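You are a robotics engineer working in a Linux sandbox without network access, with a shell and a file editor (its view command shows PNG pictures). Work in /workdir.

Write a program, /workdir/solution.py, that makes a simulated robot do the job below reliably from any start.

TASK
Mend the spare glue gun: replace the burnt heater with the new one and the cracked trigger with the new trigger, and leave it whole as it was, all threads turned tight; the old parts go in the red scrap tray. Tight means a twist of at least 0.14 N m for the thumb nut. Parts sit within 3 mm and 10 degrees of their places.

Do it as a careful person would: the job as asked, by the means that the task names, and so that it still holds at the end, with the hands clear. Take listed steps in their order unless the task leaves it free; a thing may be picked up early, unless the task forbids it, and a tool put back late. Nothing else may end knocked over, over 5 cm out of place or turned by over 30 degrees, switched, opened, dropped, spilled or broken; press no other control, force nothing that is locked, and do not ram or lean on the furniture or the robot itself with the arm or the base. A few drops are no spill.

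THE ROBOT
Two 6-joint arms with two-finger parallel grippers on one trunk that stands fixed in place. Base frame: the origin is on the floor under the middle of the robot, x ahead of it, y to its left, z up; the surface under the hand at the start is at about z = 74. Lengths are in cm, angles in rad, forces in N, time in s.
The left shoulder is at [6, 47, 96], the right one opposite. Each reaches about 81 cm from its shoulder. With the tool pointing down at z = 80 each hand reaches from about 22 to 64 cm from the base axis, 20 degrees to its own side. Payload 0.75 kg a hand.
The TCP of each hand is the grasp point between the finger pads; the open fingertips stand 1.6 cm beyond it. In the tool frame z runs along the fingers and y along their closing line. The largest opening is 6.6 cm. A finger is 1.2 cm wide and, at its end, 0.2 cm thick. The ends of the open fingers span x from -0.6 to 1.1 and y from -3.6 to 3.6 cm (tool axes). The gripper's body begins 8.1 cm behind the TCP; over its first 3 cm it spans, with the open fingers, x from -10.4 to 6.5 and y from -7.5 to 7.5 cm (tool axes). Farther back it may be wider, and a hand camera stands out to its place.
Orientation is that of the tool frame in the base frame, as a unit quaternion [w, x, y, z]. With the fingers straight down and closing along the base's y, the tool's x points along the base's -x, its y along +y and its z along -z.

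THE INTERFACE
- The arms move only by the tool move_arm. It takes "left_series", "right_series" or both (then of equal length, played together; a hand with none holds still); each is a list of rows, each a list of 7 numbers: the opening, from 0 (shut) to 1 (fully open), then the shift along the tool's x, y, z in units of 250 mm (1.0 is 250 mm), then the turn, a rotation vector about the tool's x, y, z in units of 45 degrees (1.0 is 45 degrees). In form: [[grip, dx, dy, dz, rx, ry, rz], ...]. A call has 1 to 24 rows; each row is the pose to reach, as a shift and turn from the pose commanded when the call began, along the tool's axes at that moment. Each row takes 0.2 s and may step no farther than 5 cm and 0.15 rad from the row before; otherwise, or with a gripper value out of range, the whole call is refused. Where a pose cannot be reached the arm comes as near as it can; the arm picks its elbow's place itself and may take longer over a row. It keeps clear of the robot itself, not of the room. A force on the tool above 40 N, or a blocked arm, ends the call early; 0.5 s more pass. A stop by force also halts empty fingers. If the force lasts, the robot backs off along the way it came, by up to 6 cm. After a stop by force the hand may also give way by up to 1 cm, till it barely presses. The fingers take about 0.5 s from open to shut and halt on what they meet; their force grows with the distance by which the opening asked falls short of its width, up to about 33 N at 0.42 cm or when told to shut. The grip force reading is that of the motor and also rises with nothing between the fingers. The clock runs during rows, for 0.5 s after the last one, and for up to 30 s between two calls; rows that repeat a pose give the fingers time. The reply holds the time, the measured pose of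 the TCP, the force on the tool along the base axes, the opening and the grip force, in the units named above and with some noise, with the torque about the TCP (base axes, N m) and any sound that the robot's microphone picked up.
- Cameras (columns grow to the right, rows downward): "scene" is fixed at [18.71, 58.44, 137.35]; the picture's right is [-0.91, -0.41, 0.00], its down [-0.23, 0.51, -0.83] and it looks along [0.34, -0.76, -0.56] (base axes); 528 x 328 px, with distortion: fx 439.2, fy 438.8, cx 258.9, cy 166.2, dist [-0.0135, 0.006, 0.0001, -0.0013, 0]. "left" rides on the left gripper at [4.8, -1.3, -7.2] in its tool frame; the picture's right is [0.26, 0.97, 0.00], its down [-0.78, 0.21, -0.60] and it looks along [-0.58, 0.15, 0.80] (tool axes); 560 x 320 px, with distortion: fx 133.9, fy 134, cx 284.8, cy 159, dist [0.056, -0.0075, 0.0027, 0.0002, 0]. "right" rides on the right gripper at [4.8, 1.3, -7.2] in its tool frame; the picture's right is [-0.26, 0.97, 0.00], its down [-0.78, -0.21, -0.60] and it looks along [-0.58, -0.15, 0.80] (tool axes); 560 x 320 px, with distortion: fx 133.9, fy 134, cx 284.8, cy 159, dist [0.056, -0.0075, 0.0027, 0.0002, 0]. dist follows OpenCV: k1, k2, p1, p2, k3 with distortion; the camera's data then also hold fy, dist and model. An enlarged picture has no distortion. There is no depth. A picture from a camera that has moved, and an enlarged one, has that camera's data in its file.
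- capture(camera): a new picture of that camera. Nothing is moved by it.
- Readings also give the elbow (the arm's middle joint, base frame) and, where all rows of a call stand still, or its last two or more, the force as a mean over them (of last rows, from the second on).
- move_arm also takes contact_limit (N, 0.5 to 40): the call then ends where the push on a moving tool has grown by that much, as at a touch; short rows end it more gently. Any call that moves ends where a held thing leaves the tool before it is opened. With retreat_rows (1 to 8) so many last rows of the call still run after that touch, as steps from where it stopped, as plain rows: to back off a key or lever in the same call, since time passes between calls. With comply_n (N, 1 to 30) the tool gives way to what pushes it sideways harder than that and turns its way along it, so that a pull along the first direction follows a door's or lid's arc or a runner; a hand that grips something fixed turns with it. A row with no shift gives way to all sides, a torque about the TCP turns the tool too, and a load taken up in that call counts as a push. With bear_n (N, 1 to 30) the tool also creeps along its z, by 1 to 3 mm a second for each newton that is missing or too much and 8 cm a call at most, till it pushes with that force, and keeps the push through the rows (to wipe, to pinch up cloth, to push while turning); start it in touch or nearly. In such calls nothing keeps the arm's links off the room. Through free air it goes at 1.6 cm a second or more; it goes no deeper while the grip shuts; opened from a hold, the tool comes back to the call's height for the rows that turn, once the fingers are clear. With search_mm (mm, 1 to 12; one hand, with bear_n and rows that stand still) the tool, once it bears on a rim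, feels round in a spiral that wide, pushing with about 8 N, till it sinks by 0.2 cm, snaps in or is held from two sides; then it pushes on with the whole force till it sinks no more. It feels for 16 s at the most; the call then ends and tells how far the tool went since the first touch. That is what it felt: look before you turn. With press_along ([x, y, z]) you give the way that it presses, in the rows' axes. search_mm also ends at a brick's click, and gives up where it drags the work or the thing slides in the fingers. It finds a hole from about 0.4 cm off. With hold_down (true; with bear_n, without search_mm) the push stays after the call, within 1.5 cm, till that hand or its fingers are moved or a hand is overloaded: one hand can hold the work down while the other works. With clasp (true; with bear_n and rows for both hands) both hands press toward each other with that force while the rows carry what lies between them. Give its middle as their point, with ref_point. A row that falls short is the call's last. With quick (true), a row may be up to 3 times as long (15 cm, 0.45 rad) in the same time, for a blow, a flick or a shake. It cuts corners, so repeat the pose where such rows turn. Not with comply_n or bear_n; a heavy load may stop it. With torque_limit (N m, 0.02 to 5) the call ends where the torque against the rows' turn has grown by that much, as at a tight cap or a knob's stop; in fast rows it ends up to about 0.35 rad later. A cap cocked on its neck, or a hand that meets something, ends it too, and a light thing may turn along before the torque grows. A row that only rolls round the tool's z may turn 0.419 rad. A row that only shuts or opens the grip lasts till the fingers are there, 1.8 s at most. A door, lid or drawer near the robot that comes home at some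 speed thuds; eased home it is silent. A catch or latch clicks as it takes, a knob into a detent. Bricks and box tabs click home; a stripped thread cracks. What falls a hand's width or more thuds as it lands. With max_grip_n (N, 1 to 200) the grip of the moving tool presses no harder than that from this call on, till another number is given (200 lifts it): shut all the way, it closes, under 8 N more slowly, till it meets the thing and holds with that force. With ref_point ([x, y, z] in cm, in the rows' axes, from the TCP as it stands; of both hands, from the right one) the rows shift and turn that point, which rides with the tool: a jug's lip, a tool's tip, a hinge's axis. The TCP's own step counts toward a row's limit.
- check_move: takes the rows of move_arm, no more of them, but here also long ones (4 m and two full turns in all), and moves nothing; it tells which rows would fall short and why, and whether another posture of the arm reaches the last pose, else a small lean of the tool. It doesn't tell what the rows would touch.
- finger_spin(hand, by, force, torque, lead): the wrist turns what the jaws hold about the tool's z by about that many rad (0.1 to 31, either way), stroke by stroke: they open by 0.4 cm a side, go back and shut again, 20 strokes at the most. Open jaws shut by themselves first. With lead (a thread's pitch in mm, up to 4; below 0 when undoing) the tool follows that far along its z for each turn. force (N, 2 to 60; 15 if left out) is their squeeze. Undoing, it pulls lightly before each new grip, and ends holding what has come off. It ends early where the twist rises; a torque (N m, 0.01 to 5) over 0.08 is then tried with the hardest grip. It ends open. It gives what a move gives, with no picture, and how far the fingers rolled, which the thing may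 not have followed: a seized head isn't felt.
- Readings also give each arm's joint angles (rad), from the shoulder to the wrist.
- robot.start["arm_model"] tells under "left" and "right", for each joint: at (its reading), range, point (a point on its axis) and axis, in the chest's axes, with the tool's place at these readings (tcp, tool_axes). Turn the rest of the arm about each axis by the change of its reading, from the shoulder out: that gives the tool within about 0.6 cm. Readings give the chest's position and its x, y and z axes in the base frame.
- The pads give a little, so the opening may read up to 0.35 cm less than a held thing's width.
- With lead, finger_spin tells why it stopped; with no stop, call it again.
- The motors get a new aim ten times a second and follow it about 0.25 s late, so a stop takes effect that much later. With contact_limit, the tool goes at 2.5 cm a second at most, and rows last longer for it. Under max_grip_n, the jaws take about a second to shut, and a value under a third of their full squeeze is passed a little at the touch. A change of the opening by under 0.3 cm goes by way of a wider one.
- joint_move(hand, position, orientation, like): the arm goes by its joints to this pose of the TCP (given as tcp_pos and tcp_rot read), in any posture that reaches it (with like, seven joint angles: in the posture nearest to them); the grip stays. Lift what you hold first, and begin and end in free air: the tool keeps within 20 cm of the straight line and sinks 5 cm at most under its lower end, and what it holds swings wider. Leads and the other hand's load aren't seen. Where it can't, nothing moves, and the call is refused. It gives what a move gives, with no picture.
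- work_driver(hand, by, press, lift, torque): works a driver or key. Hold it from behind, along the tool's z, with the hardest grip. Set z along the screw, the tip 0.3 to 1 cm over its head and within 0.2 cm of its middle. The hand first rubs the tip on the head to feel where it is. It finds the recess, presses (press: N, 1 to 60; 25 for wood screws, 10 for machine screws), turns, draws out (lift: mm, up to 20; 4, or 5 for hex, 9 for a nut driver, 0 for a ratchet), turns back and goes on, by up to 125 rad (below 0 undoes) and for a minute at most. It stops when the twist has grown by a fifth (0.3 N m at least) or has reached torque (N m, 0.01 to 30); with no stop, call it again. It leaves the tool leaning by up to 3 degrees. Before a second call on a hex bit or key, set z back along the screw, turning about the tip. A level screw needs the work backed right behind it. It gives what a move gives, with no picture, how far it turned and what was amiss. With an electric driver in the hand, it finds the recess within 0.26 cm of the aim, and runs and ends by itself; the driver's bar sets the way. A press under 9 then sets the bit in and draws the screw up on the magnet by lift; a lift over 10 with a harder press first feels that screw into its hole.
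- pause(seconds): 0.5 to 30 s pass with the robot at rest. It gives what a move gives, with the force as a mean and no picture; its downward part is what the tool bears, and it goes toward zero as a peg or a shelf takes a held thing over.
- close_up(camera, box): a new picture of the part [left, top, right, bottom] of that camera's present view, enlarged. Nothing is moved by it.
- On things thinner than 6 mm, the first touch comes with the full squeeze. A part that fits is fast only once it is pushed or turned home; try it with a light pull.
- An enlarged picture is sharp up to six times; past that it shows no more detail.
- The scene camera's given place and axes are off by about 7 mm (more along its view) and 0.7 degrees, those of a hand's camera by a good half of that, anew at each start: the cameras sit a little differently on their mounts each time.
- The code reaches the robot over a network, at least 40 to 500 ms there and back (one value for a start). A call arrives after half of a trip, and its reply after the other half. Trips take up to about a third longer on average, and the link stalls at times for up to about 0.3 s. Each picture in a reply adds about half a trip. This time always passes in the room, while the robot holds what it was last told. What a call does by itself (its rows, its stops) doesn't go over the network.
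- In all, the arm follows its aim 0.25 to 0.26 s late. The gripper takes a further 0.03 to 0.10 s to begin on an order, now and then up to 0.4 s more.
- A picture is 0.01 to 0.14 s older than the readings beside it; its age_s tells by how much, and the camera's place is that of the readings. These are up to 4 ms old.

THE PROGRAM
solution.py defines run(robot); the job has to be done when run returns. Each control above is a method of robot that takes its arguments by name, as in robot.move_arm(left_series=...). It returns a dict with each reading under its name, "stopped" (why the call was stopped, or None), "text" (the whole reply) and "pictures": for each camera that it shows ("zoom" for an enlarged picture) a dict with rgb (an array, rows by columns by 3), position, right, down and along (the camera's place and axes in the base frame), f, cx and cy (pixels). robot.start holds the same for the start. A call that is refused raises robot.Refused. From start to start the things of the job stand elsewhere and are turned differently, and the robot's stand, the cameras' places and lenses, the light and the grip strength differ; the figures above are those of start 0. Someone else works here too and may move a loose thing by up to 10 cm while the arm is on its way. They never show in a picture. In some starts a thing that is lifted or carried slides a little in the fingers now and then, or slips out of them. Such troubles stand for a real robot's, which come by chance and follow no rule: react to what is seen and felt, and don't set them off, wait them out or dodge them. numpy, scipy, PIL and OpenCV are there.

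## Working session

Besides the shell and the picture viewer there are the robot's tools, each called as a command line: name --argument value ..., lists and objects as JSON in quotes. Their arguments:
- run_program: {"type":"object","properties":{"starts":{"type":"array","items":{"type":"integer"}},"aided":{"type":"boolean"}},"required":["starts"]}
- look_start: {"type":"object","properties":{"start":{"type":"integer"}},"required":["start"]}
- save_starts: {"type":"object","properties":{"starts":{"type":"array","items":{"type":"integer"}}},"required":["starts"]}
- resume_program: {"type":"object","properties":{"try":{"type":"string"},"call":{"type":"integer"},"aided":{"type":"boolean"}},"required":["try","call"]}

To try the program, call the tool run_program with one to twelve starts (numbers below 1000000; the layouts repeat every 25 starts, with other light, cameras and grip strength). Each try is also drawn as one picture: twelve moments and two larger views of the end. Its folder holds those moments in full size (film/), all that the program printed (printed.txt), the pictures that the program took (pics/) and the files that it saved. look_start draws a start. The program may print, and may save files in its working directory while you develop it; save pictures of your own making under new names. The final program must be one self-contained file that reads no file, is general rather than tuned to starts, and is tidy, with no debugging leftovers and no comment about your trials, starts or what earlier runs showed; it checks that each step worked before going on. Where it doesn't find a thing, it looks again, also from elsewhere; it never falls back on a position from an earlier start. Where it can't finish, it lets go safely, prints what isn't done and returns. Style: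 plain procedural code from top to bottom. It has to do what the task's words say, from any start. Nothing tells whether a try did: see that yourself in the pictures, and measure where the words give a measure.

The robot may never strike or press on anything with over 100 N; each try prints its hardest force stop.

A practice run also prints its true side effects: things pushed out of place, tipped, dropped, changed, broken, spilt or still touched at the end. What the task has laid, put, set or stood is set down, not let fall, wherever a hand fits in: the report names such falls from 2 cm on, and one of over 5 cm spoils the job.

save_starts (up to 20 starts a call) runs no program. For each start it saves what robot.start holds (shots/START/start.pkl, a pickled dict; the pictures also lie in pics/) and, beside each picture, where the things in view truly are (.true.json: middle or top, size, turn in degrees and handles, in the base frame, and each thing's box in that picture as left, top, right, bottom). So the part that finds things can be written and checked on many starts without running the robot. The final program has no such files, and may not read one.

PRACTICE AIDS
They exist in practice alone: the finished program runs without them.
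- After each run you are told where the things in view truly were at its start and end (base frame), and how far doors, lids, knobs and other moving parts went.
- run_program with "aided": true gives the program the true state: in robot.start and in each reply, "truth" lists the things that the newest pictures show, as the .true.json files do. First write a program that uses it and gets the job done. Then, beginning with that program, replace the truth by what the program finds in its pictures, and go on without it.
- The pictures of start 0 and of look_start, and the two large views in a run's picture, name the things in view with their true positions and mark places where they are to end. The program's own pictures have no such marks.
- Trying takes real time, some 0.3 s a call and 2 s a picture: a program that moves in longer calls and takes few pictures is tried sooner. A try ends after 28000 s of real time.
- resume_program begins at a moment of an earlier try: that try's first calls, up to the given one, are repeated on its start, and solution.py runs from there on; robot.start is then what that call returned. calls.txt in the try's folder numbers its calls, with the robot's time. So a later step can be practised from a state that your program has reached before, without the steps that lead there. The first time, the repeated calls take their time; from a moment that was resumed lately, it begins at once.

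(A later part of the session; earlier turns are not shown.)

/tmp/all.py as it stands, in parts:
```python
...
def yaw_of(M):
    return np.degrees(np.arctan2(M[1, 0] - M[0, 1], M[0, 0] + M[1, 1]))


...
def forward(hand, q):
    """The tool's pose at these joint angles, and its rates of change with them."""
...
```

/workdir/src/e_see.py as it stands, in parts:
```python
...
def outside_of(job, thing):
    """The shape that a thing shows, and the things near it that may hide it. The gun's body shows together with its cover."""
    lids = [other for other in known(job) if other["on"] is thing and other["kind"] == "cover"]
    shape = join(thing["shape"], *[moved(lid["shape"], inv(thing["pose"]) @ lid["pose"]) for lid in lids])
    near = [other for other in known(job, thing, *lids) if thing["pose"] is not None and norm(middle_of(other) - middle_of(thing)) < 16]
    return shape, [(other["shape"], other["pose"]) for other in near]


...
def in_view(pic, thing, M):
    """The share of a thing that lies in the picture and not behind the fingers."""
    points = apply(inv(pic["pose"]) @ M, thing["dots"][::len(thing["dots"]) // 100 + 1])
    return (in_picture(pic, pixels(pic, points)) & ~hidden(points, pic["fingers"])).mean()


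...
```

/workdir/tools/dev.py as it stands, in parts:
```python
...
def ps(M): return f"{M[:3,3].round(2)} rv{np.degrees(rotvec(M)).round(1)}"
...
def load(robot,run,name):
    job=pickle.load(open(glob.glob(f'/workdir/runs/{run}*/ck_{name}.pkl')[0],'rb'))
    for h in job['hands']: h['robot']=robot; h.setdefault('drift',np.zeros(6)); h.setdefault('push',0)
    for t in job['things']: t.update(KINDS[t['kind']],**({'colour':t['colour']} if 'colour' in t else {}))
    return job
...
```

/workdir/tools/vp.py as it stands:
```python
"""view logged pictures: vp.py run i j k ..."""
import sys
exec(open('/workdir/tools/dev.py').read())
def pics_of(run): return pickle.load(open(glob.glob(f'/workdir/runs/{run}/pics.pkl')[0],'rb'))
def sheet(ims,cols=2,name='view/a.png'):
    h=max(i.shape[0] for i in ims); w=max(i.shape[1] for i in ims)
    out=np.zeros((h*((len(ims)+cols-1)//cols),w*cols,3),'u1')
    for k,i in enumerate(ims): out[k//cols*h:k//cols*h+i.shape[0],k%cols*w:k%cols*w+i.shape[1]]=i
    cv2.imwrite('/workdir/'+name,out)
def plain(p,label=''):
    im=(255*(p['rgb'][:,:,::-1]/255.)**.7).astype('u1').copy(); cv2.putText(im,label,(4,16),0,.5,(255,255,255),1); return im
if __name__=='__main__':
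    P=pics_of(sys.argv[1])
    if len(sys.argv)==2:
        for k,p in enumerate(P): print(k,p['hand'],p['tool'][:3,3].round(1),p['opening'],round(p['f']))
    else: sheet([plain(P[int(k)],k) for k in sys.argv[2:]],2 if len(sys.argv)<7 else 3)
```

View /workdir/view/a.png

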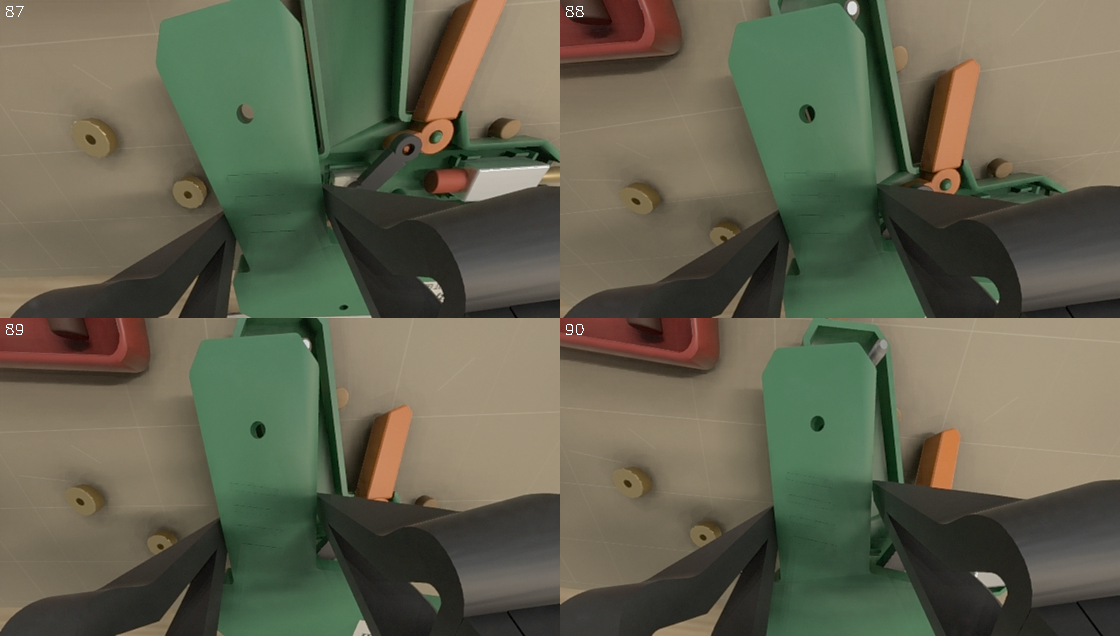

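```bash
cd /workdir && cat runs/028_start9/printed.txt | grep -v "^   left" | cut -c1-200 | head -120
```

```text
   inspect glue gun [38.9   7.57 74.21] rv[ -2.6  -1.1 -43.4] 3 0.86
   trued [39.13  8.78 75.15] rv[  0.    0.  -45.3] 0.024 6
   inspect scrap tray [62.41 -9.78 75.1 ] rv[ -1.1  -0.7 103.1] 1 0.61
## checkpoint 14 at call 24, t=43.2
   next: find new heater 
   inspect new heater [52.99  4.26 75.08] rv[  1.3  -0.8 115.1] 1 0.81
## checkpoint 13 at call 28, t=50.3
   next: find new trigger 
   inspect new trigger [47.57 -6.23 75.2 ] rv[  -1.7    0.7 -157.5] 1 0.64
## checkpoint 12 at call 32, t=56.8
   next: take off upper nut 
   [39] move_arm clock: 72.7 | left hand out of reach, approached as far as the arm can: row 14 (row 14: joint 6 at its end (1 is at the shoulder); short by 0.1 cm and 0.14 rad)  
   [41] move_arm clock: 74.2 | left hand out of reach, approached as far as the arm can: row 1 (row 1: joint 6 at its end (1 is at the shoulder); short by 0.1 cm and 0.384 rad)  
   [44] move_arm clock: 79.3 | left hand out of reach, approached as far as the arm can: row 7 (row 7: joint 6 at its end (1 is at the shoulder); short by 0.5 cm and 0.175 rad)  
   [47] move_arm clock: 85.3 | left hand out of reach, approached as far as the arm can: row 9 (row 9: joint 6 at its end (1 is at the shoulder); short by 0.4 cm and 0.105 rad)  
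   [49] move_arm clock: 86.8 | left hand out of reach, approached as far as the arm can: row 1 (row 1: joint 6 at its end (1 is at the shoulder); short by 0.1 cm and 0.384 rad)  
   trued [38.61  9.36 75.1 ] rv[  0.    0.  -44.6] 0.034 6
   [51] move_arm clock: 89.4 | left hand out of reach, approached as far as the arm can: row 2 (row 2: joint 6 at its end (1 is at the shoulder); short by 0.1 cm and 0.401 rad)  
   [52] move_arm clock: 90.3 | left hand out of reach, approached as far as the arm can: row 1 (row 1: joint 6 at its end (1 is at the shoulder); short by 0.1 cm and 0.14 rad)  
   gun [39.2   8.78 75.31] rv[  0.1   0.  -45.2] 0.7
   nut [0.756 6.142 2.942] 0.64
   gun [39.25  8.76 75.3 ] rv[ -0.1   0.  -44.4] 0.63
   nut [0.761 6.126 2.848] 0.68
   stroke [0.03 0.06] [0.1  0.14] 1.8 0.2 103.5
   gun [39.29  8.73 75.31] rv[ -0.1   0.  -44.1] 0.6
   nut [0.773 6.122 2.937] 0.7
   stroke [0.18 0.12] [0.17 0.17] 1.95 -0.8 112.1
   gun [39.32  8.75 75.3 ] rv[ -0.1   0.  -44.3] 0.59
   nut [0.77  6.127 3.001] 0.7
   stroke [0.19 0.11] [0.14 0.19] 1.79 -0.5 121.0
   gun [39.33  8.72 75.29] rv[ -0.1   0.  -44.3] 0.59
   nut [0.772 6.121 3.073] 0.7
   stroke [0.09 0.14] [0.1  0.17] 1.92 4.4 129.9
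   gun [39.33  8.74 75.3 ] rv[ -0.1   0.  -44.6] 0.6
   nut [0.775 6.121 3.124] 0.73
   stroke [0.14 0.14] [0.2  0.14] 1.82 1.9 138.9
   gun [39.28  8.77 75.31] rv[ -0.1   0.  -44.4] 0.61
   nut [0.772 6.125 3.189] 0.71
   stroke [ 0.08 -0.04] [ 0.24 -0.05] 1.92 0.6 148.6
   gun [39.18  8.73 75.3 ] rv[ -0.1   0.  -44.2] 0.61
   nut [0.765 6.122 3.251] 0.72
   stroke [ 0.15 -0.  ] [0.13 0.08] 1.78 -0.4 157.4
   gun [39.26  8.67 75.29] rv[ -0.1   0.  -44.3] 0.64
   nut [0.769 6.121 3.308] 0.71
   stroke [0.2  0.08] [0.13 0.14] 1.93 0.1 166.1
   stayed 0.9130330033864151 followed 0.5224548170809431
  plan upper nut left [44.16 12.55 81.66] rv[ 145.  -106.2    1.6] [50.83 13.08 75.27] rv[-0.1  0.1 45.7] True 168.1
   [86] move_arm clock: 169.9 | left hand out of reach, approached as far as the arm can: row 2 (row 2: joint 6 at its end (1 is at the shoulder); short by 0.1 cm and 0.297 rad)  
   [87] move_arm clock: 170.8 | left hand out of reach, approached as far as the arm can: row 1 (row 1: joint 6 at its end (1 is at the shoulder); short by 0.1 cm and 0.14 rad)  
   load [ 0.02 -0.06 -0.05] rv[0.1 0.  0.4] 0.47 loose [-0.02  0.05  0.2 ] rv[ 0.5 -0.3 -0.6] 0.64
   lower [ 0.02 -0.04  0.14] ([0.01, 0.0, 0.12], 1.1) ([0.01, -0.09, -0.13], 4.1) ([0.1, -0.11, -0.17], 6.6)
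   see upper nut [ 5.25 11.28 -0.16] rv[-0.1  0.  83.9] 0.53 loose [ 5.26 11.19 -0.35] rv[-1.2 -0.1 89.3] 0.61
## checkpoint 11 at call 97, t=184.1
   next: take off lower nut 
   [99] move_arm clock: 187.3 | left hand out of reach, approached as far as the arm can: row 3 (row 3: joint 6 at its end (1 is at the shoulder); short by 0.2 cm and 0.297 rad)  
   [100] move_arm clock: 188.2 | left hand out of reach, approached as far as the arm can: row 1 (row 1: joint 6 at its end (1 is at the shoulder); short by 3.0 cm and 0.017 rad)  
   gun [39.32  8.74 75.18] rv[  0.1   0.1 -45.8] 0.7
   nut [ 5.446 -4.452  2.975] 0.58
   gun [39.24  8.77 75.16] rv[  0.    0.2 -45.6] 0.7
   nut [ 5.454 -4.444  2.954] 0.7
   stroke [ 0.14 -0.12] [ 0.14 -0.07] 1.76 4.7 201.3
   gun [39.19  8.77 75.19] rv[  0.    0.2 -44.9] 0.71
   nut [ 5.447 -4.442  3.014] 0.71
   stroke [0.09 0.04] [0.11 0.22] 1.91 0.6 211.9
   gun [39.17  8.84 75.15] rv[  0.    0.2 -44.6] 0.74
   nut [ 5.459 -4.463  3.08 ] 0.74
   stroke [0.03 0.11] [0.11 0.08] 1.89 0.5 221.6
   gun [39.27  8.78 75.15] rv[  0.    0.1 -44.6] 0.74
   nut [ 5.453 -4.452  3.149] 0.76
   stroke [ 0.11 -0.2 ] [ 0.03 -0.15] 1.86 4.1 231.6
   gun [39.22  8.8  75.16] rv[  0.    0.1 -44.8] 0.75
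   nut [ 5.466 -4.459  3.202] 0.76
   stroke [ 0.1  -0.18] [ 0.03 -0.23] 1.96 3.4 240.6
   gun [39.21  8.83 75.18] rv[  0.    0.  -45.3] 0.78
   nut [ 5.47  -4.472  3.265] 0.74
   stroke [0.03 0.08] [0.1  0.28] 1.83 -1.8 251.2
   gun [39.18  8.78 75.15] rv[  0.    0.  -45.2] 0.83
   nut [ 5.481 -4.47   3.314] 0.74
   stroke [0.06 0.06] [ 0.28 -0.16] 1.91 3.6 262.9
   gun [39.16  8.82 75.15] rv[  0.    0.  -44.6] 0.83
   nut [ 5.463 -4.459  3.361] 0.72
   stroke [ 0.1  -0.07] [0.3  0.41] 1.8 0.7 273.0
   stayed 0.7426107386501273 followed 0.643099993473578
  plan lower nut left [39.96  1.55 81.72] rv[ 133.3 -120.3    0.8] [32.44  3.15 75.15] rv[  0.    0.  -44.6] True 274.9
   load [-0.09  0.03 -0.01] rv[-0.1 -0.2 -0.2] 0.54 loose [-0.07  0.04  0.06] rv[ 0.  -2.9 -0.1] 0.47
   lower [-0.    0.05 -0.01] ([0.09, -0.21, 0.29], -0.2) ([0.08, -0.17, 0.01], 1.1) ([0.09, -0.2, -0.06], 6.3)
   see lower nut [-0.53 -8.89 -0.02] rv[ 0.1 -0.   7. ] 0.67 loose [-0.54 -8.87 -0.04] rv[ 0.9 -0.1  8.5] 0.66
## checkpoint 10 at call 152, t=288.1
   next: take off cover 
  plan cover left [42.13  5.66 78.75] rv[  85.8 -158.2   -0. ] [28.09 24.35 75.16] rv[  0.    0.  -44.6] True 288.1
   [154] move_arm clock: 292.0 | left hand out of reach, approached as far as the arm can: row 3 (row 3: joint 6 at its end (1 is at the shoulder); short by 0.2 cm and 0.279 rad)  
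   gun [39.27  8.82 75.22] rv[  0.   -0.  -45.4] 0.89
   see cover [-0.  -0.   1.3] rv[ 0.  -0.   0.1] 0.92 loose [-0.   -0.01  1.31] rv[ 0.1 -0.   0.1] 0.93
   gripped cover 4.25 [-0.08 -0.05  0.07] [ 0.08 -0.    0.07] [0.85 0.87 1.12 0.   1.16 1.84]
   load [-0.21  0.01 -0.  ] rv[0.1 0.2 0.5] 0.85 loose [-0.09  0.19  0.02] rv[-0.2 -0.2 -0.5] 0.86
   lower [-0.02 -0.09  0.04] ([-0.08, -0.03, 0.18], 0.7) ([0.11, -0.17, 0.01], 6.0)
   see cover [-18.52   3.25  -0.01] rv[ 0.1  0.1 -0.1] 0.92 loose [-18.53   3.25  -0.  ] rv[ 0.2  0.2 -0.1] 0.92
## checkpoint 09 at call 183, t=321.5
   next: take off link 
  plan link left [44.74  9.21 78.77] rv[   5.5 -171.9    0.4] [48.03  1.73 75.22] rv[ -0.   -0.  164.6] True 321.5
   gun [39.17  8.78 75.33] rv[  0.1   0.  -44.6] 0.85
   see link [3.22 3.75 1.82] rv[-0.   0.  49.5] 0.71 loose [3.24 3.72 1.82] rv[-3.6 -0.1 49.9] 0.75
   gripped link 1.03 [-0.06  0.02 -0.05] [-0.08 -0.03 -0.18] [0.73 0.91 1.05 0.11 1.28 0.8 ]
   load [ 0.06 -0.02 -0.01] rv[ 0.   0.4 -0.9] 0.68 loose [-0.07  0.    0.03] rv[-0.3  1.6  0. ] 0.69
   lower [-0.07  0.21 -0.2 ] ([0.05, 0.04, 0.18], 0.9) ([0.09, -0.07, 0.09], 5.2)
   see link [11.4   1.2  -0.02] rv[   0.1   -0.3 -149. ] 0.71 loose [11.4   1.19 -0.03] rv[   0.2   -1.2 -149.1] 0.76
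## checkpoint 08 at call 206, t=358.3
   next: scrap burnt heater 
  plan burnt heater left [39.97 14.95 78.4 ] rv[ -68.3 -166.5   -0.1] [32.83 -3.67 75.31] rv[ -0.   -0.1 165.4] False 358.3
   [208] move_arm clock: 364.0 | left hand out of reach, approached as far as the arm can: row 3 (row 3: joint 6 at its end (1 is at the shoulder); short by 0.1 cm and 0.209 rad)  
   gun [39.11  8.86 75.29] rv[ -0.   -0.  -44.5] 0.85
   see burnt heater [-4.07  4.97  0.29] rv[ 0.   0.  -0.7] 0.82 loose [-4.02  4.99  0.2 ] rv[ 0.5 -0.3 -0.7] 0.89
   gripped burnt heater 1.95 [-0.01 -0.04  0.08] [ 0.1  -0.09  0.04] [ 0.76  0.62  1.62 -0.    0.89 -0.03]
   [220] move_arm clock: 380.2 | left hand out of reach, approached as far as the arm can: row 12 (row 12: joint 6 at its end (1 is at the shoulder); short by 0.8 cm and 0.175 rad)  
   load [ 0.02 -0.02 -0.01] rv[ 0.1 -0.  -0.4] 0.7 loose [ 0.02 -0.01  0.11] rv[-0.8 -1.   0.4] 0.78
   lower [-0.06  0.03  0.04] ([-0.04, 0.01, 0.09], 0.4) ([-0.02, -0.04, -0.07], 4.9) ([0.03, -0.1, -0.09], 7.5)
   see burnt heater [  4.39 -13.37  -0.08] rv[  -0.1   -0.2 -149.8] 0.68 loose [  4.36 -13.45  -0.18] rv[  -1.1   -2.5 -149.8] 0.77
  plan burnt heater right [32.12 -3.56 77.9 ] rv[173.  -21.6  31.9] [ 62.19 -13.28  75.5 ] rv[  -0.    -0.  -136.9] True 393.3
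   [232] move_arm clock: 397.3 | left hand out of reach, approached as far as the arm can: row 3 (row 3: joint 6 at its end (1 is at the shoulder); short by 0.1 cm and 0.384 rad)  
   [234] move_arm clock: 402.6 | right hand out of reach, approached as far as the arm can: row 16 (row 16: the arm would meet the other arm; short by 0.5 cm and 0.0 rad)  
```

```bash
cd /workdir && cat runs/028_start11/printed.txt | cut -c1-200 | head -100; cat runs/028_start5/printed.txt | grep  "^   left\|^   stroke\|^   nut\|stayed\|checkp" | cut -c1-100 | head -80 | paste - - - 
```

```text
   inspect glue gun [35.2  -6.06 74.66] rv[  1.6  -9.1 -85.8] 8 0.79
   trued [31.31 -3.72 75.22] rv[  0.    0.  -88.9] 0.069 6
   inspect scrap tray [ 32.32 -27.09  75.25] rv[  3.2  -6.4 167.4] 5 0.57
## checkpoint 14 at call 26, t=46.4
   next: find new heater 
   inspect new heater [41.84 -7.84 74.94] rv[ 1.8  2.3 81.3] 3 0.81
## checkpoint 13 at call 30, t=53.7
   next: find new trigger 
   inspect new trigger [ 46.81 -31.34  73.61] rv[0.1 5.6 6.5] 6 0.6
## checkpoint 12 at call 34, t=60.9
   next: take off upper nut 
   gun [31.37 -3.68 75.27] rv[  0.    0.1 -88.8] 0.84
   nut [0.759 6.166 2.897] 0.59
   gun [31.46 -3.71 75.29] rv[ -0.1   0.1 -88.5] 0.67
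   nut [0.766 6.129 2.937] 0.68
   stroke [0.12 0.15] [0.16 0.43] 1.76 0.4 78.5
   left 1860 2160
   gun [31.42 -3.73 75.3 ] rv[ -0.1   0.1 -87.9] 0.66
   nut [0.77  6.14  3.018] 0.67
   stroke [0.08 0.04] [ 0.11 -0.13] 1.96 3.2 88.3
   left 1561 1796
   gun [31.38 -3.71 75.3 ] rv[ -0.1   0.1 -88.5] 0.66
   nut [0.768 6.133 3.071] 0.69
   stroke [0.09 0.08] [0.12 0.16] 1.77 0.5 98.0
   left 1262 1556
   gun [31.42 -3.78 75.31] rv[ -0.1   0.1 -88.7] 0.66
   nut [0.769 6.134 3.138] 0.7
   stroke [0.07 0.08] [0.03 0.2 ] 1.9 0.7 106.9
   left 963 1255
   gun [31.46 -3.79 75.31] rv[ -0.1   0.1 -88.3] 0.64
   nut [0.771 6.138 3.207] 0.66
   stroke [0.04 0.16] [0.03 0.32] 1.82 0.2 115.8
   left 664 947
   gun [31.51 -3.79 75.3 ] rv[ -0.1   0.1 -88.2] 0.66
   nut [0.768 6.139 3.278] 0.65
   stroke [ 0.09 -0.05] [ 0.08 -0.17] 1.93 4.0 125.5
   left 365 627
   gun [31.51 -3.76 75.32] rv[ -0.1   0.1 -88.5] 0.64
   nut [0.768 6.138 3.341] 0.67
   stroke [ 0.05 -0.01] [0.3  0.34] 1.8 0.2 135.3
   left 66 341
   gun [31.36 -3.76 75.28] rv[ -0.1   0.1 -89. ] 0.66
   nut [0.771 6.137 3.402] 0.69
   stroke [ 0.12 -0.01] [0.1  0.24] 1.94 -1.2 146.2
   left -234 70
   stayed 0.6541744272223902 followed 0.31668455301932125
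  plan upper nut right [37.4  -4.33 81.81] rv[176.  36.  -0.] [ 32.8  -14.94  75.27] rv[ -0.    0.1 -29. ] True 149.1
   load [-0.09 -0.05 -0.02] rv[ 0.2 -0.2 -0.2] 0.66 loose [-0.04 -0.11  0.04] rv[-0.2  1.5  0.2] 0.64
   lower [0.09 0.1  0.09] ([-0.05, 0.04, 0.18], 0.2) ([-0.11, 0.03, -0.12], 4.5) ([-0.05, 0.08, -0.3], 7.8)
   see upper nut [11.04  1.15 -0.06] rv[ 0.  -0.2 66.7] 0.56 loose [11.13  1.15 -0.26] rv[ 0.6 -1.5 64. ] 0.62
## checkpoint 11 at call 89, t=163.4
   next: take off lower nut 
   gun [31.47 -3.84 75.19] rv[  0.1   0.2 -88.9] 0.62
   nut [ 5.45  -4.438  2.963] 0.59
   gun [31.53 -3.97 75.13] rv[  0.1   0.2 -88.9] 0.76
   nut [ 5.453 -4.436  2.99 ] 0.74
   stroke [0.06 0.16] [0.08 0.45] 1.91 0.4 178.8
   left 1860 2160
   gun [31.57 -3.9  75.11] rv[  0.1   0.2 -88.9] 0.75
   nut [ 5.459 -4.445  3.05 ] 0.71
   stroke [ 0.12 -0.12] [ 0.04 -0.12] 1.81 1.3 188.4
   left 1561 1889
   gun [31.44 -3.88 75.13] rv[  0.1   0.2 -88.6] 0.69
   nut [ 5.453 -4.427  3.117] 0.72
   [109] move_arm clock: 199.2 | stopped in row 10 (right hand): the held thing left the tool; the commanded pose is now the measured one STOP: stopped in row 10 (right hand): the held thing left the 
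   stroke [0.12 0.29] [1.09 0.48] 0.0 0.2 199.2
Again: the fingers missed the lower nut
   gun [31.57 -3.76 75.17] rv[  0.    0.2 -88.3] 0.58
   nut [ 5.447 -4.45   3.11 ] 0.6
   gun [31.59 -3.9  75.17] rv[  0.1   0.2 -88.2] 0.72
   nut [ 5.451 -4.463  3.112] 0.73
   stroke [0.15 0.29] [0.11 0.4 ] 1.83 0.8 216.8
   left 1261 1611
   gun [31.58 -3.92 75.13] rv[  0.1   0.2 -88.4] 0.74
   nut [ 5.448 -4.46   3.181] 0.7
   stroke [0.07 0.2 ] [0.11 0.38] 1.93 -1.1 227.7
   left 962 1298
   gun [31.57 -3.93 75.13] rv[  0.1   0.2 -88.3] 0.71
   nut [ 5.454 -4.474  3.24 ] 0.71
   stroke [ 0.03 -0.13] [ 0.18 -0.37] 1.82 5.4 239.6
   left 662 1036
   gun [31.57 -3.96 75.15] rv[  0.1   0.2 -88.6] 0.68
   nut [ 5.448 -4.475  3.308] 0.71
   stroke [0.08 0.2 ] [0.03 0.34] 1.92 0.3 249.4
   left 363 727
   gun [31.59 -3.95 75.13] rv[  0.1   0.2 -88.5] 0.77
   nut [ 5.457 -4.446  3.379] 0.7
   stroke [ 0.23 -0.33] [ 0.36 -0.32] 1.81 6.1 261.2
   left 63 409
   gun [31.63 -3.91 75.14] rv[  0.    0.1 -88.7] 0.77
   nut [ 5.459 -4.461  3.464] 0.72
   stroke [0.11 0.19] [0.19 0.5 ] 1.81 -0.6 271.4
   left -237 29
   stayed 0.925472137615724 followed 0.5145815160662566
  plan lower nut right [27.24 -9.32 82.06] rv[-173.6  -46.7   -0.2] [ 37.18 -16.99  75.12] rv[ 0.1 -0.  61.3] True 273.3
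   load [-0.09 -0.2  -0.  ] rv[-0.1 -0.1 -0.2] 0.49 loose [-0.16 -0.17  0.02] rv[0.3 1.1 0.6] 0.5
   lower [ 0.02 -0.03 -0.01] ([-0.06, -0.05, 0.08], 1.3) ([0.02, 0.1, -0.03], 6.3)
   see lower nut [13.03  5.18  0.08] rv[  0.1  -0.1 143.3] 0.54 loose [13.02  5.13  0.22] rv[  0.6  -1.6 143.8] 0.57
## checkpoint 10 at call 162, t=286.4
   next: take off cover 
## checkpoint 14 at call 26, t=41.4	## checkpoint 13 at call 32, t=50.1	## checkpoint 12 at call 36, t=55.6
   nut [0.751 6.146 2.912] 0.57	   nut [0.759 6.143 2.932] 0.54	   stroke [0.2  0.11] [0.12 0.36] 1.81 2.8 68.3
   left 2050 2160	   nut [0.758 6.151 2.959] 0.55	   stroke [ 0.04 -0.08] [ 0.2 -0. ] 1.89 0.8 79.5
   left 1940 2041	   nut [0.76  6.145 2.988] 0.51	   stroke [ 0.18 -0.01] [0.44 0.16] 1.82 -0.7 89.4
   left 1829 1908	   nut [0.757 6.154 3.019] 0.53	   stroke [ 0.06 -0.06] [0.24 0.05] 1.82 0.3 99.9
   left 1719 1771	   nut [0.753 6.153 3.037] 0.53	   stroke [0.14 0.01] [0.31 0.22] 1.95 1.8 109.5
   left 1609 1691	   nut [0.764 6.152 3.069] 0.54	   stroke [ 0.05 -0.01] [0.12 0.22] 1.81 1.8 120.4
   left 1499 1546	   nut [0.761 6.153 3.089] 0.53	   stroke [0.05 0.14] [0.09 0.21] 1.84 0.0 130.7
   left 1389 1456	   nut [0.761 6.143 3.112] 0.53	   stroke [0.05 0.19] [0.14 0.24] 1.79 0.1 140.8
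   left 1279 1350	   nut [0.76  6.155 3.132] 0.56	   stroke [ 0.11 -0.02] [0.01 0.18] 1.92 1.9 151.9
   left 1169 1261	   nut [0.764 6.151 3.152] 0.56	   stroke [ 0.06 -0.06] [0.24 0.2 ] 1.91 1.4 162.9
   left 1059 1169	   nut [0.762 6.148 3.18 ] 0.55	   stroke [0.07 0.15] [0.19 0.12] 1.77 1.9 173.8
   left 949 1047	   nut [0.761 6.151 3.201] 0.56	   stroke [ 0.1  -0.12] [ 0.21 -0.22] 1.8 0.9 186.5
   left 839 948	   nut [0.765 6.146 3.221] 0.56	   stroke [ 0.12 -0.07] [ 0.16 -0.12] 1.8 1.3 197.6
   left 728 861	   nut [0.758 6.148 3.241] 0.57	   stroke [ 0.15 -0.02] [0.37 0.18] 1.94 1.1 208.0
   left 618 770	   nut [0.759 6.149 3.269] 0.55	   stroke [ 0.06 -0.08] [0.16 0.1 ] 1.83 0.8 219.3
   left 507 644	   nut [0.758 6.146 3.291] 0.56	   stroke [0.13 0.16] [0.14 0.26] 1.82 0.6 229.4
   left 397 547	   nut [0.762 6.142 3.312] 0.54	   stroke [0.05 0.08] [0.12 0.26] 1.83 2.8 240.8
   left 287 449	   nut [0.763 6.149 3.334] 0.55	   stroke [ 0.04 -0.05] [0.19 0.18] 1.95 1.9 252.1
   left 177 351	   nut [0.761 6.147 3.356] 0.55	   stroke [0.1  0.07] [0.13 0.13] 1.86 1.8 262.8
   left 68 252	   nut [0.758 6.15  3.386] 0.54	   stroke [0.19 0.07] [ 0.28 -0.02] 1.8 -0.5 272.4
   left -43 120	   nut [0.755 6.147 3.395] 0.54	   stroke [ 0.09 -0.01] [0.15 0.13] 1.95 2.1 283.5
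   left -153 75	   nut [0.758 6.145 3.425] 0.55	   stroke [0.14 0.12] [0.31 0.18] 1.82 1.5 293.7
   left -263 -60	   stayed 0.8453512370726346 followed 0.6326095463498095	## checkpoint 11 at call 139, t=315.4
   nut [ 5.459 -4.45   2.992] 0.56	   nut [ 5.442 -4.438  3.018] 0.63	   stroke [0.06 0.11] [0.24 0.37] 1.77 -3.1 330.5
   left 1860 2160	   nut [ 5.449 -4.421  3.098] 0.56	   stroke [ 0.09 -0.02] [ 0.11 -0.02] 1.93 4.3 340.2
   left 1561 1800	   nut [ 5.453 -4.419  3.162] 0.59	
```

```bash
cd /workdir && python3 tools/vp.py 028_start11 | head -20; python3 tools/vp.py 028_start11 3 4 5 6 7 8 9; python3 - <<'EOF'
exec(open('/workdir/tools/dev.py').read())
for r in ('028_start1','028_start5','028_start9','028_start11'):
    job=pickle.load(open(f'/workdir/runs/{r}/ck_10.pkl','rb'))
    for h in job['hands']:
        if h['trued']: print(r,h['name'],np.degrees(h['offsets']).round(1),ps(h['mount']))
EOF
```

```text
0 right [43.1 -2.4 93.9] 6.58 315
1 right [ 39.8 -24.9  94.4] 6.58 305
2 right [ 36.4 -11.3  90.8] 6.58 298
3 right [36.  -4.7 90.8] 6.58 306
4 right [35.6 -5.9 89.6] 6.58 488
5 right [35.6 -5.9 89.6] 6.58 291
6 right [35.5 -5.9 89.3] 6.58 358
7 right [37.9 -2.7 85.5] 6.58 232
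8 right [37.9 -2.6 85.8] 6.58 256
9 right [35.5 -6.  89.3] 6.58 348
10 right [35.6 -5.9 84.4] 6.58 260
11 right [ 39.  -30.3  91.4] 6.58 304
12 right [ 34.  -25.8  91.3] 6.58 305
13 right [48.2 -6.7 84.6] 6.58 308
14 right [43.2 -7.4 84.7] 6.58 319
15 right [ 53.2 -36.6  84.9] 6.58 321
16 right [ 49.9 -32.8  85. ] 6.58 312
17 right [37.5 -4.4 82.1] 3.31 582
18 right [37.5 -4.3 79.9] 3.31 399
19 right [37.8 -4.2 80.8] 3.28 449
028_start1 right [ 0.  -0.1  0.5 -2.2  2.4  1.8] [ 4.57  1.2  -6.89] rv[-25.5 -33.4 100.5]
028_start5 right [-0.  -0.2  0.1  0.1 -1.9  1.8] [ 4.91  1.15 -7.57] rv[-25.5 -33.3 101.1]
028_start9 left [ 0.  -0.   0.1 -0.9 -0.6  2.4] [ 4.69 -1.11 -6.85] rv[-31.2 -24.1  71.9]
028_start9 right [-0.   0.2 -0.6  0.1 -2.2  2.2] [ 4.97  1.47 -7.76] rv[-25.7 -33.2 100.9]
028_start11 right [-0.  -0.4  0.2  8.2 -0.   1.2] [ 5.29  1.06 -7.3 ] rv[-25.7 -33.2 100.8]
```

View /workdir/view/a.png

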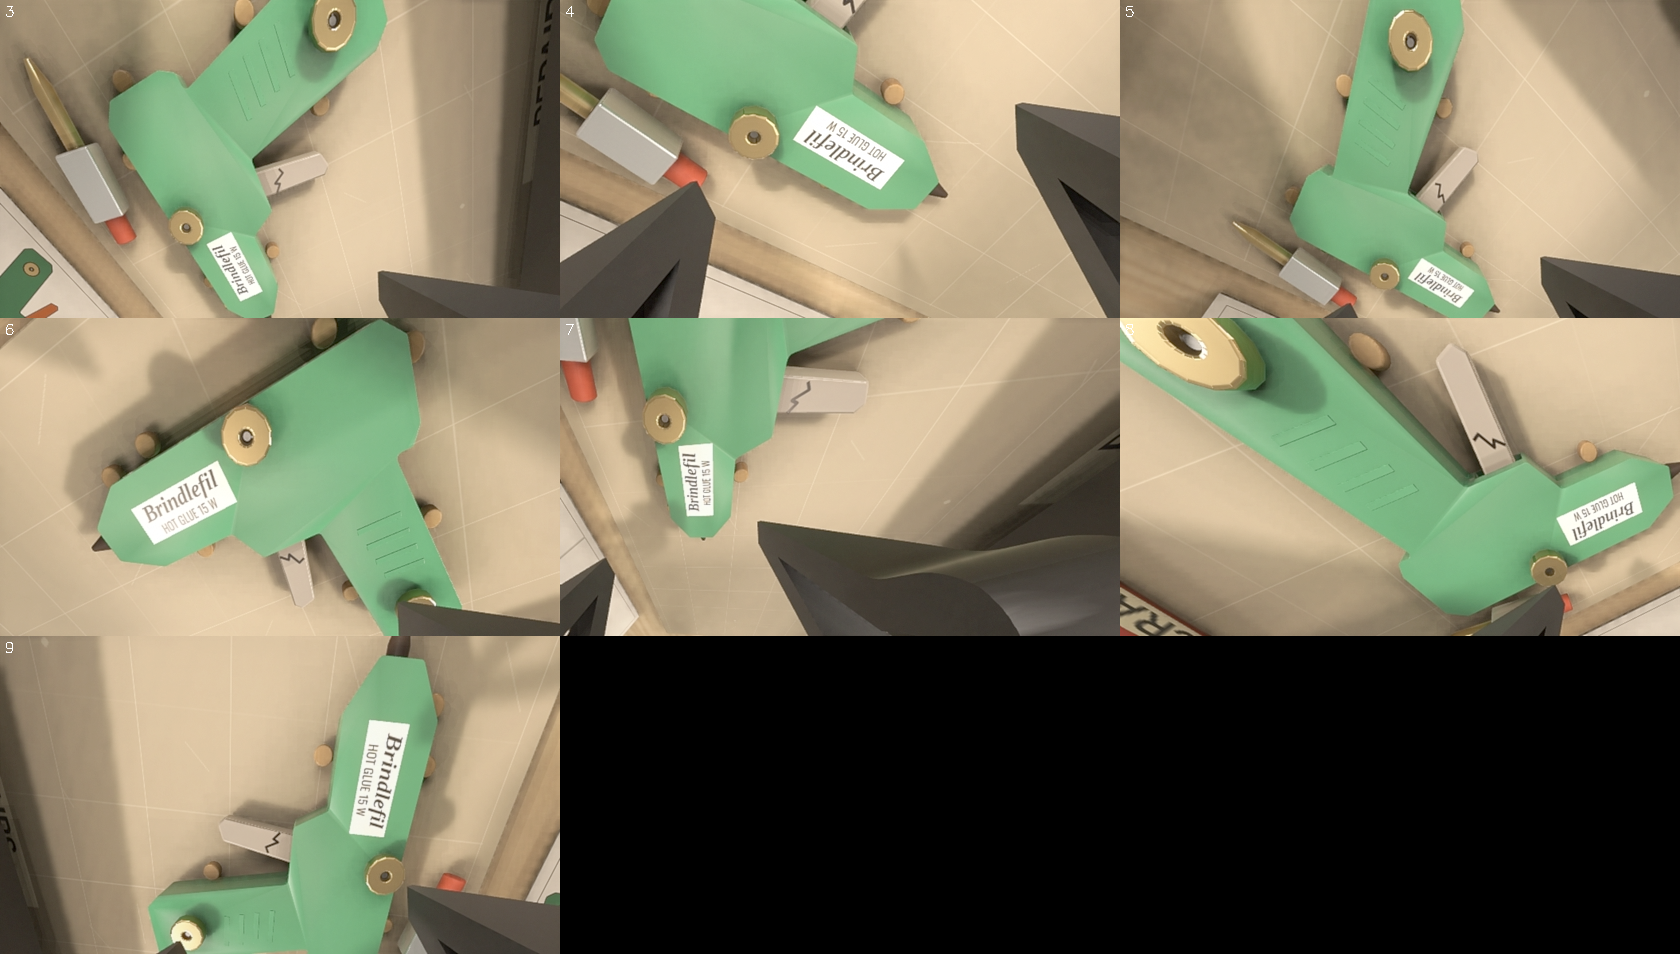

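```bash
cd /workdir && cat > tools/cal.py <<'EOF'
import sys
exec(open('/workdir/tools/dev.py').read())
run=sys.argv[1]
P=pickle.load(open(f'/workdir/runs/{run}/pics.pkl','rb')); L=pickle.load(open(f'/workdir/runs/{run}/log.pkl','rb'))
job=pickle.load(open(f'/workdir/runs/{run}/ck_12.pkl','rb')); R=job['hands'][1]
ats=np.array([e['at'] for e in L])
def q_of(p):
    k=np.abs(ats-p['tool']).sum((1,2)).argmin(); return L[k]['q'],L[k]
G=job['gun']['pose']; shape=outside_of(job,job['gun'])[0]
for k in map(int,sys.argv[2:]):
    p=P[k]; q,e=q_of(p)
    p['pose']=forward(R,q+R['offsets'])[0]@R['mount']
    best=[]
    for t in job['things']:
        if t['kind'] in('body','tray') or t['name'].startswith('new'):
            sh=shape if t['kind']=='body' else t['shape']
            if in_view(p,t,t['pose'])<0.3: continue
            M=fit([p],sh,t['pose'],(1,1,1,6,6,6),1.5,6,reach=14)[0]; M,s=fit([p],sh,M,(1,1,1,6,6,6),reach=14)
            up=M[:3,2]
            print(k,t['name'],M[:3,3].round(2),'up',np.degrees(up[:2]).round(1),'yaw',round(yaw_of(M),1),round(s,2),'q',q.round(2),'moved',np.sign(e['q']-e['before']).astype(int))
EOF
python3 tools/cal.py 028_start11 0 1 2 3 5 6 7 8 9 10 11 12 13 14 15 16 17 18 19
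```

```text
0 glue gun [31.2  -3.54 75.35] up [0.1 0.3] yaw -88.1 0.88 q [ 0.88  0.8   0.73 -0.01  1.49 -0.  ] moved [ 1  1 -1 -1 -1 -1]
0 new heater [41.64 -7.83 75.17] up [ 0.4 -1.4] yaw 81.5 0.87 q [ 0.88  0.8   0.73 -0.01  1.49 -0.  ] moved [ 1  1 -1 -1 -1 -1]
1 glue gun [31.72 -3.34 75.5 ] up [ 0.1 -0.8] yaw -89.1 0.71 q [ 0.58  0.19  1.72 -0.01  1.2   0.  ] moved [-1 -1  1  1 -1  1]
1 scrap tray [ 32.05 -27.07  75.19] up [ 0.3 -1. ] yaw 166.7 0.9 q [ 0.58  0.19  1.72 -0.01  1.2   0.  ] moved [-1 -1  1  1 -1  1]
1 new trigger [ 46.61 -31.75  73.46] up [1.8 0.9] yaw 6.6 0.73 q [ 0.58  0.19  1.72 -0.01  1.2   0.  ] moved [-1 -1  1  1 -1  1]
2 glue gun [31.4  -3.64 75.25] up [-0.5  0.2] yaw -89.1 0.85 q [ 0.87  0.44  1.46 -0.01  1.22  0.52] moved [ 1  1 -1 -1  1  1]
2 scrap tray [ 31.63 -27.35  75.05] up [ 1.3 -0.2] yaw 166.3 0.69 q [ 0.87  0.44  1.46 -0.01  1.22  0.52] moved [ 1  1 -1 -1  1  1]
2 new heater [41.94 -8.09 74.94] up [-2.  -1.8] yaw 81.9 0.84 q [ 0.87  0.44  1.46 -0.01  1.22  0.52] moved [ 1  1 -1 -1  1  1]
3 glue gun [31.2  -3.66 75.19] up [-0.5  0.6] yaw -88.8 0.84 q [ 0.96  0.62  1.16 -0.01  1.34 -0.52] moved [ 1  1 -1 -1  1 -1]
3 new heater [41.63 -8.03 75.04] up [-0.6 -1.7] yaw 81.5 0.9 q [ 0.96  0.62  1.16 -0.01  1.34 -0.52] moved [ 1  1 -1 -1  1 -1]
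5 glue gun [31.27 -3.71 75.14] up [-0.7  0.3] yaw -88.9 0.83 q [ 0.95  0.58  1.26 -0.01  1.28 -0.01] moved [-1 -1  1 -1 -1  1]
5 new heater [41.73 -8.12 75.05] up [-1.9 -1.3] yaw 81.4 0.9 q [ 0.95  0.58  1.26 -0.01  1.28 -0.01] moved [-1 -1  1 -1 -1  1]
6 glue gun [31.28 -3.72 75.34] up [0.8 0.5] yaw -88.6 0.79 q [ 0.95  0.58  1.28 -0.02  1.27 -2.09] moved [ 1  1  1 -1 -1 -1]
7 glue gun [31.34 -3.73 75.33] up [-0.2  0.2] yaw -89.0 0.86 q [ 0.95  0.56  1.5  -0.02  0.72 -0.87] moved [-1 -1  1 -1 -1  1]
7 new heater [42.07 -8.07 74.79] up [-3.3 -1.1] yaw 82.9 0.86 q [ 0.95  0.56  1.5  -0.02  0.72 -0.87] moved [-1 -1  1 -1 -1  1]
8 glue gun [31.31 -3.72 75.2 ] up [ 0.1 -0.6] yaw -88.8 0.78 q [ 0.95  0.56  1.5  -0.02  0.71  0.88] moved [ 1 -1  1  1 -1  1]
9 glue gun [31.31 -3.69 75.2 ] up [ 0.1 -0.2] yaw -88.9 0.75 q [ 0.95  0.58  1.28 -0.01  1.26  2.1 ] moved [-1  1 -1  1  1  1]
10 glue gun [31.36 -3.74 75.2 ] up [-0.4 -0.1] yaw -89.1 0.83 q [ 0.95  0.65  1.34 -0.01  1.14  0.  ] moved [-1  1  1  1 -1 -1]
10 new heater [41.83 -8.2  75.02] up [-0.7 -2.1] yaw 81.7 0.85 q [ 0.95  0.65  1.34 -0.01  1.14  0.  ] moved [-1  1  1  1 -1 -1]
11 scrap tray [ 32.34 -27.1   75.22] up [-0.  -0.5] yaw 166.4 0.96 q [ 0.47  0.13  1.92 -0.15  1.06  0.5 ] moved [-1 -1  1 -1 -1  1]
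11 new trigger [ 46.75 -31.72  73.9 ] up [ 1.7 -0.1] yaw 6.9 0.65 q [ 0.47  0.13  1.92 -0.15  1.06  0.5 ] moved [-1 -1  1 -1 -1  1]
12 scrap tray [ 32.08 -27.23  75.15] up [ 0.2 -0.5] yaw 166.5 0.9 q [ 0.65  0.08  1.99 -0.15  1.04 -0.54] moved [ 1 -1  1 -1 -1 -1]
12 new trigger [ 46.6  -31.84  73.62] up [ 2.3 -0.1] yaw 7.0 0.64 q [ 0.65  0.08  1.99 -0.15  1.04 -0.54] moved [ 1 -1  1 -1 -1 -1]
13 new heater [41.84 -7.79 74.98] up [ 2.6 -1.2] yaw 81.4 0.83 q [ 0.77  0.86  0.95 -0.15  1.21  0.5 ] moved [ 1  1 -1  1  1  1]
14 glue gun [31.44 -3.49 75.41] up [ 0.8 -0.8] yaw -89.1 0.68 q [ 0.82  0.78  1.09 -0.15  1.26 -0.55] moved [ 1 -1  1  1  1 -1]
14 new heater [41.84 -7.92 75.09] up [ 1.5 -1.4] yaw 81.1 0.93 q [ 0.82  0.78  1.09 -0.15  1.26 -0.55] moved [ 1 -1  1  1  1 -1]
15 new trigger [ 46.96 -31.44  74.22] up [0.9 0.3] yaw 6.9 0.91 q [ 0.22  0.57  1.47 -0.14  1.08  0.5 ] moved [-1 -1  1  1 -1  1]
16 new trigger [ 46.62 -31.53  74.29] up [7.7 0.6] yaw 6.8 0.74 q [ 0.31  0.5   1.59 -0.14  1.03 -0.54] moved [ 1 -1  1 -1 -1 -1]
17 new heater [41.8  -8.15 75.1 ] up [0.6 0. ] yaw 80.9 0.82 q [ 0.94  0.78  1.18 -0.15  1.19 -0.02] moved [-1  1  1  1 -1 -1]
18 glue gun [31.45 -3.7  75.3 ] up [ 0.4 -0.2] yaw -88.5 0.66 q [ 0.94  0.82  1.19 -0.14  1.14  2.59] moved [ 1  1  1  1 -1  1]
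18 new heater [41.86 -8.21 74.99] up [ 1.3 -0.2] yaw 80.2 0.82 q [ 0.94  0.82  1.19 -0.14  1.14  2.59] moved [ 1  1  1  1 -1  1]
19 glue gun [31.4  -3.7  75.34] up [ 0.6 -0.4] yaw -88.0 0.67 q [ 0.93  0.8   1.18 -0.14  1.15  2.59] moved [-1 -1  1  1 -1  1]
19 new heater [41.82 -8.21 75.01] up [0.8 0.2] yaw 80.3 0.79 q [ 0.93  0.8   1.18 -0.14  1.15  2.59] moved [-1 -1  1  1 -1  1]
```

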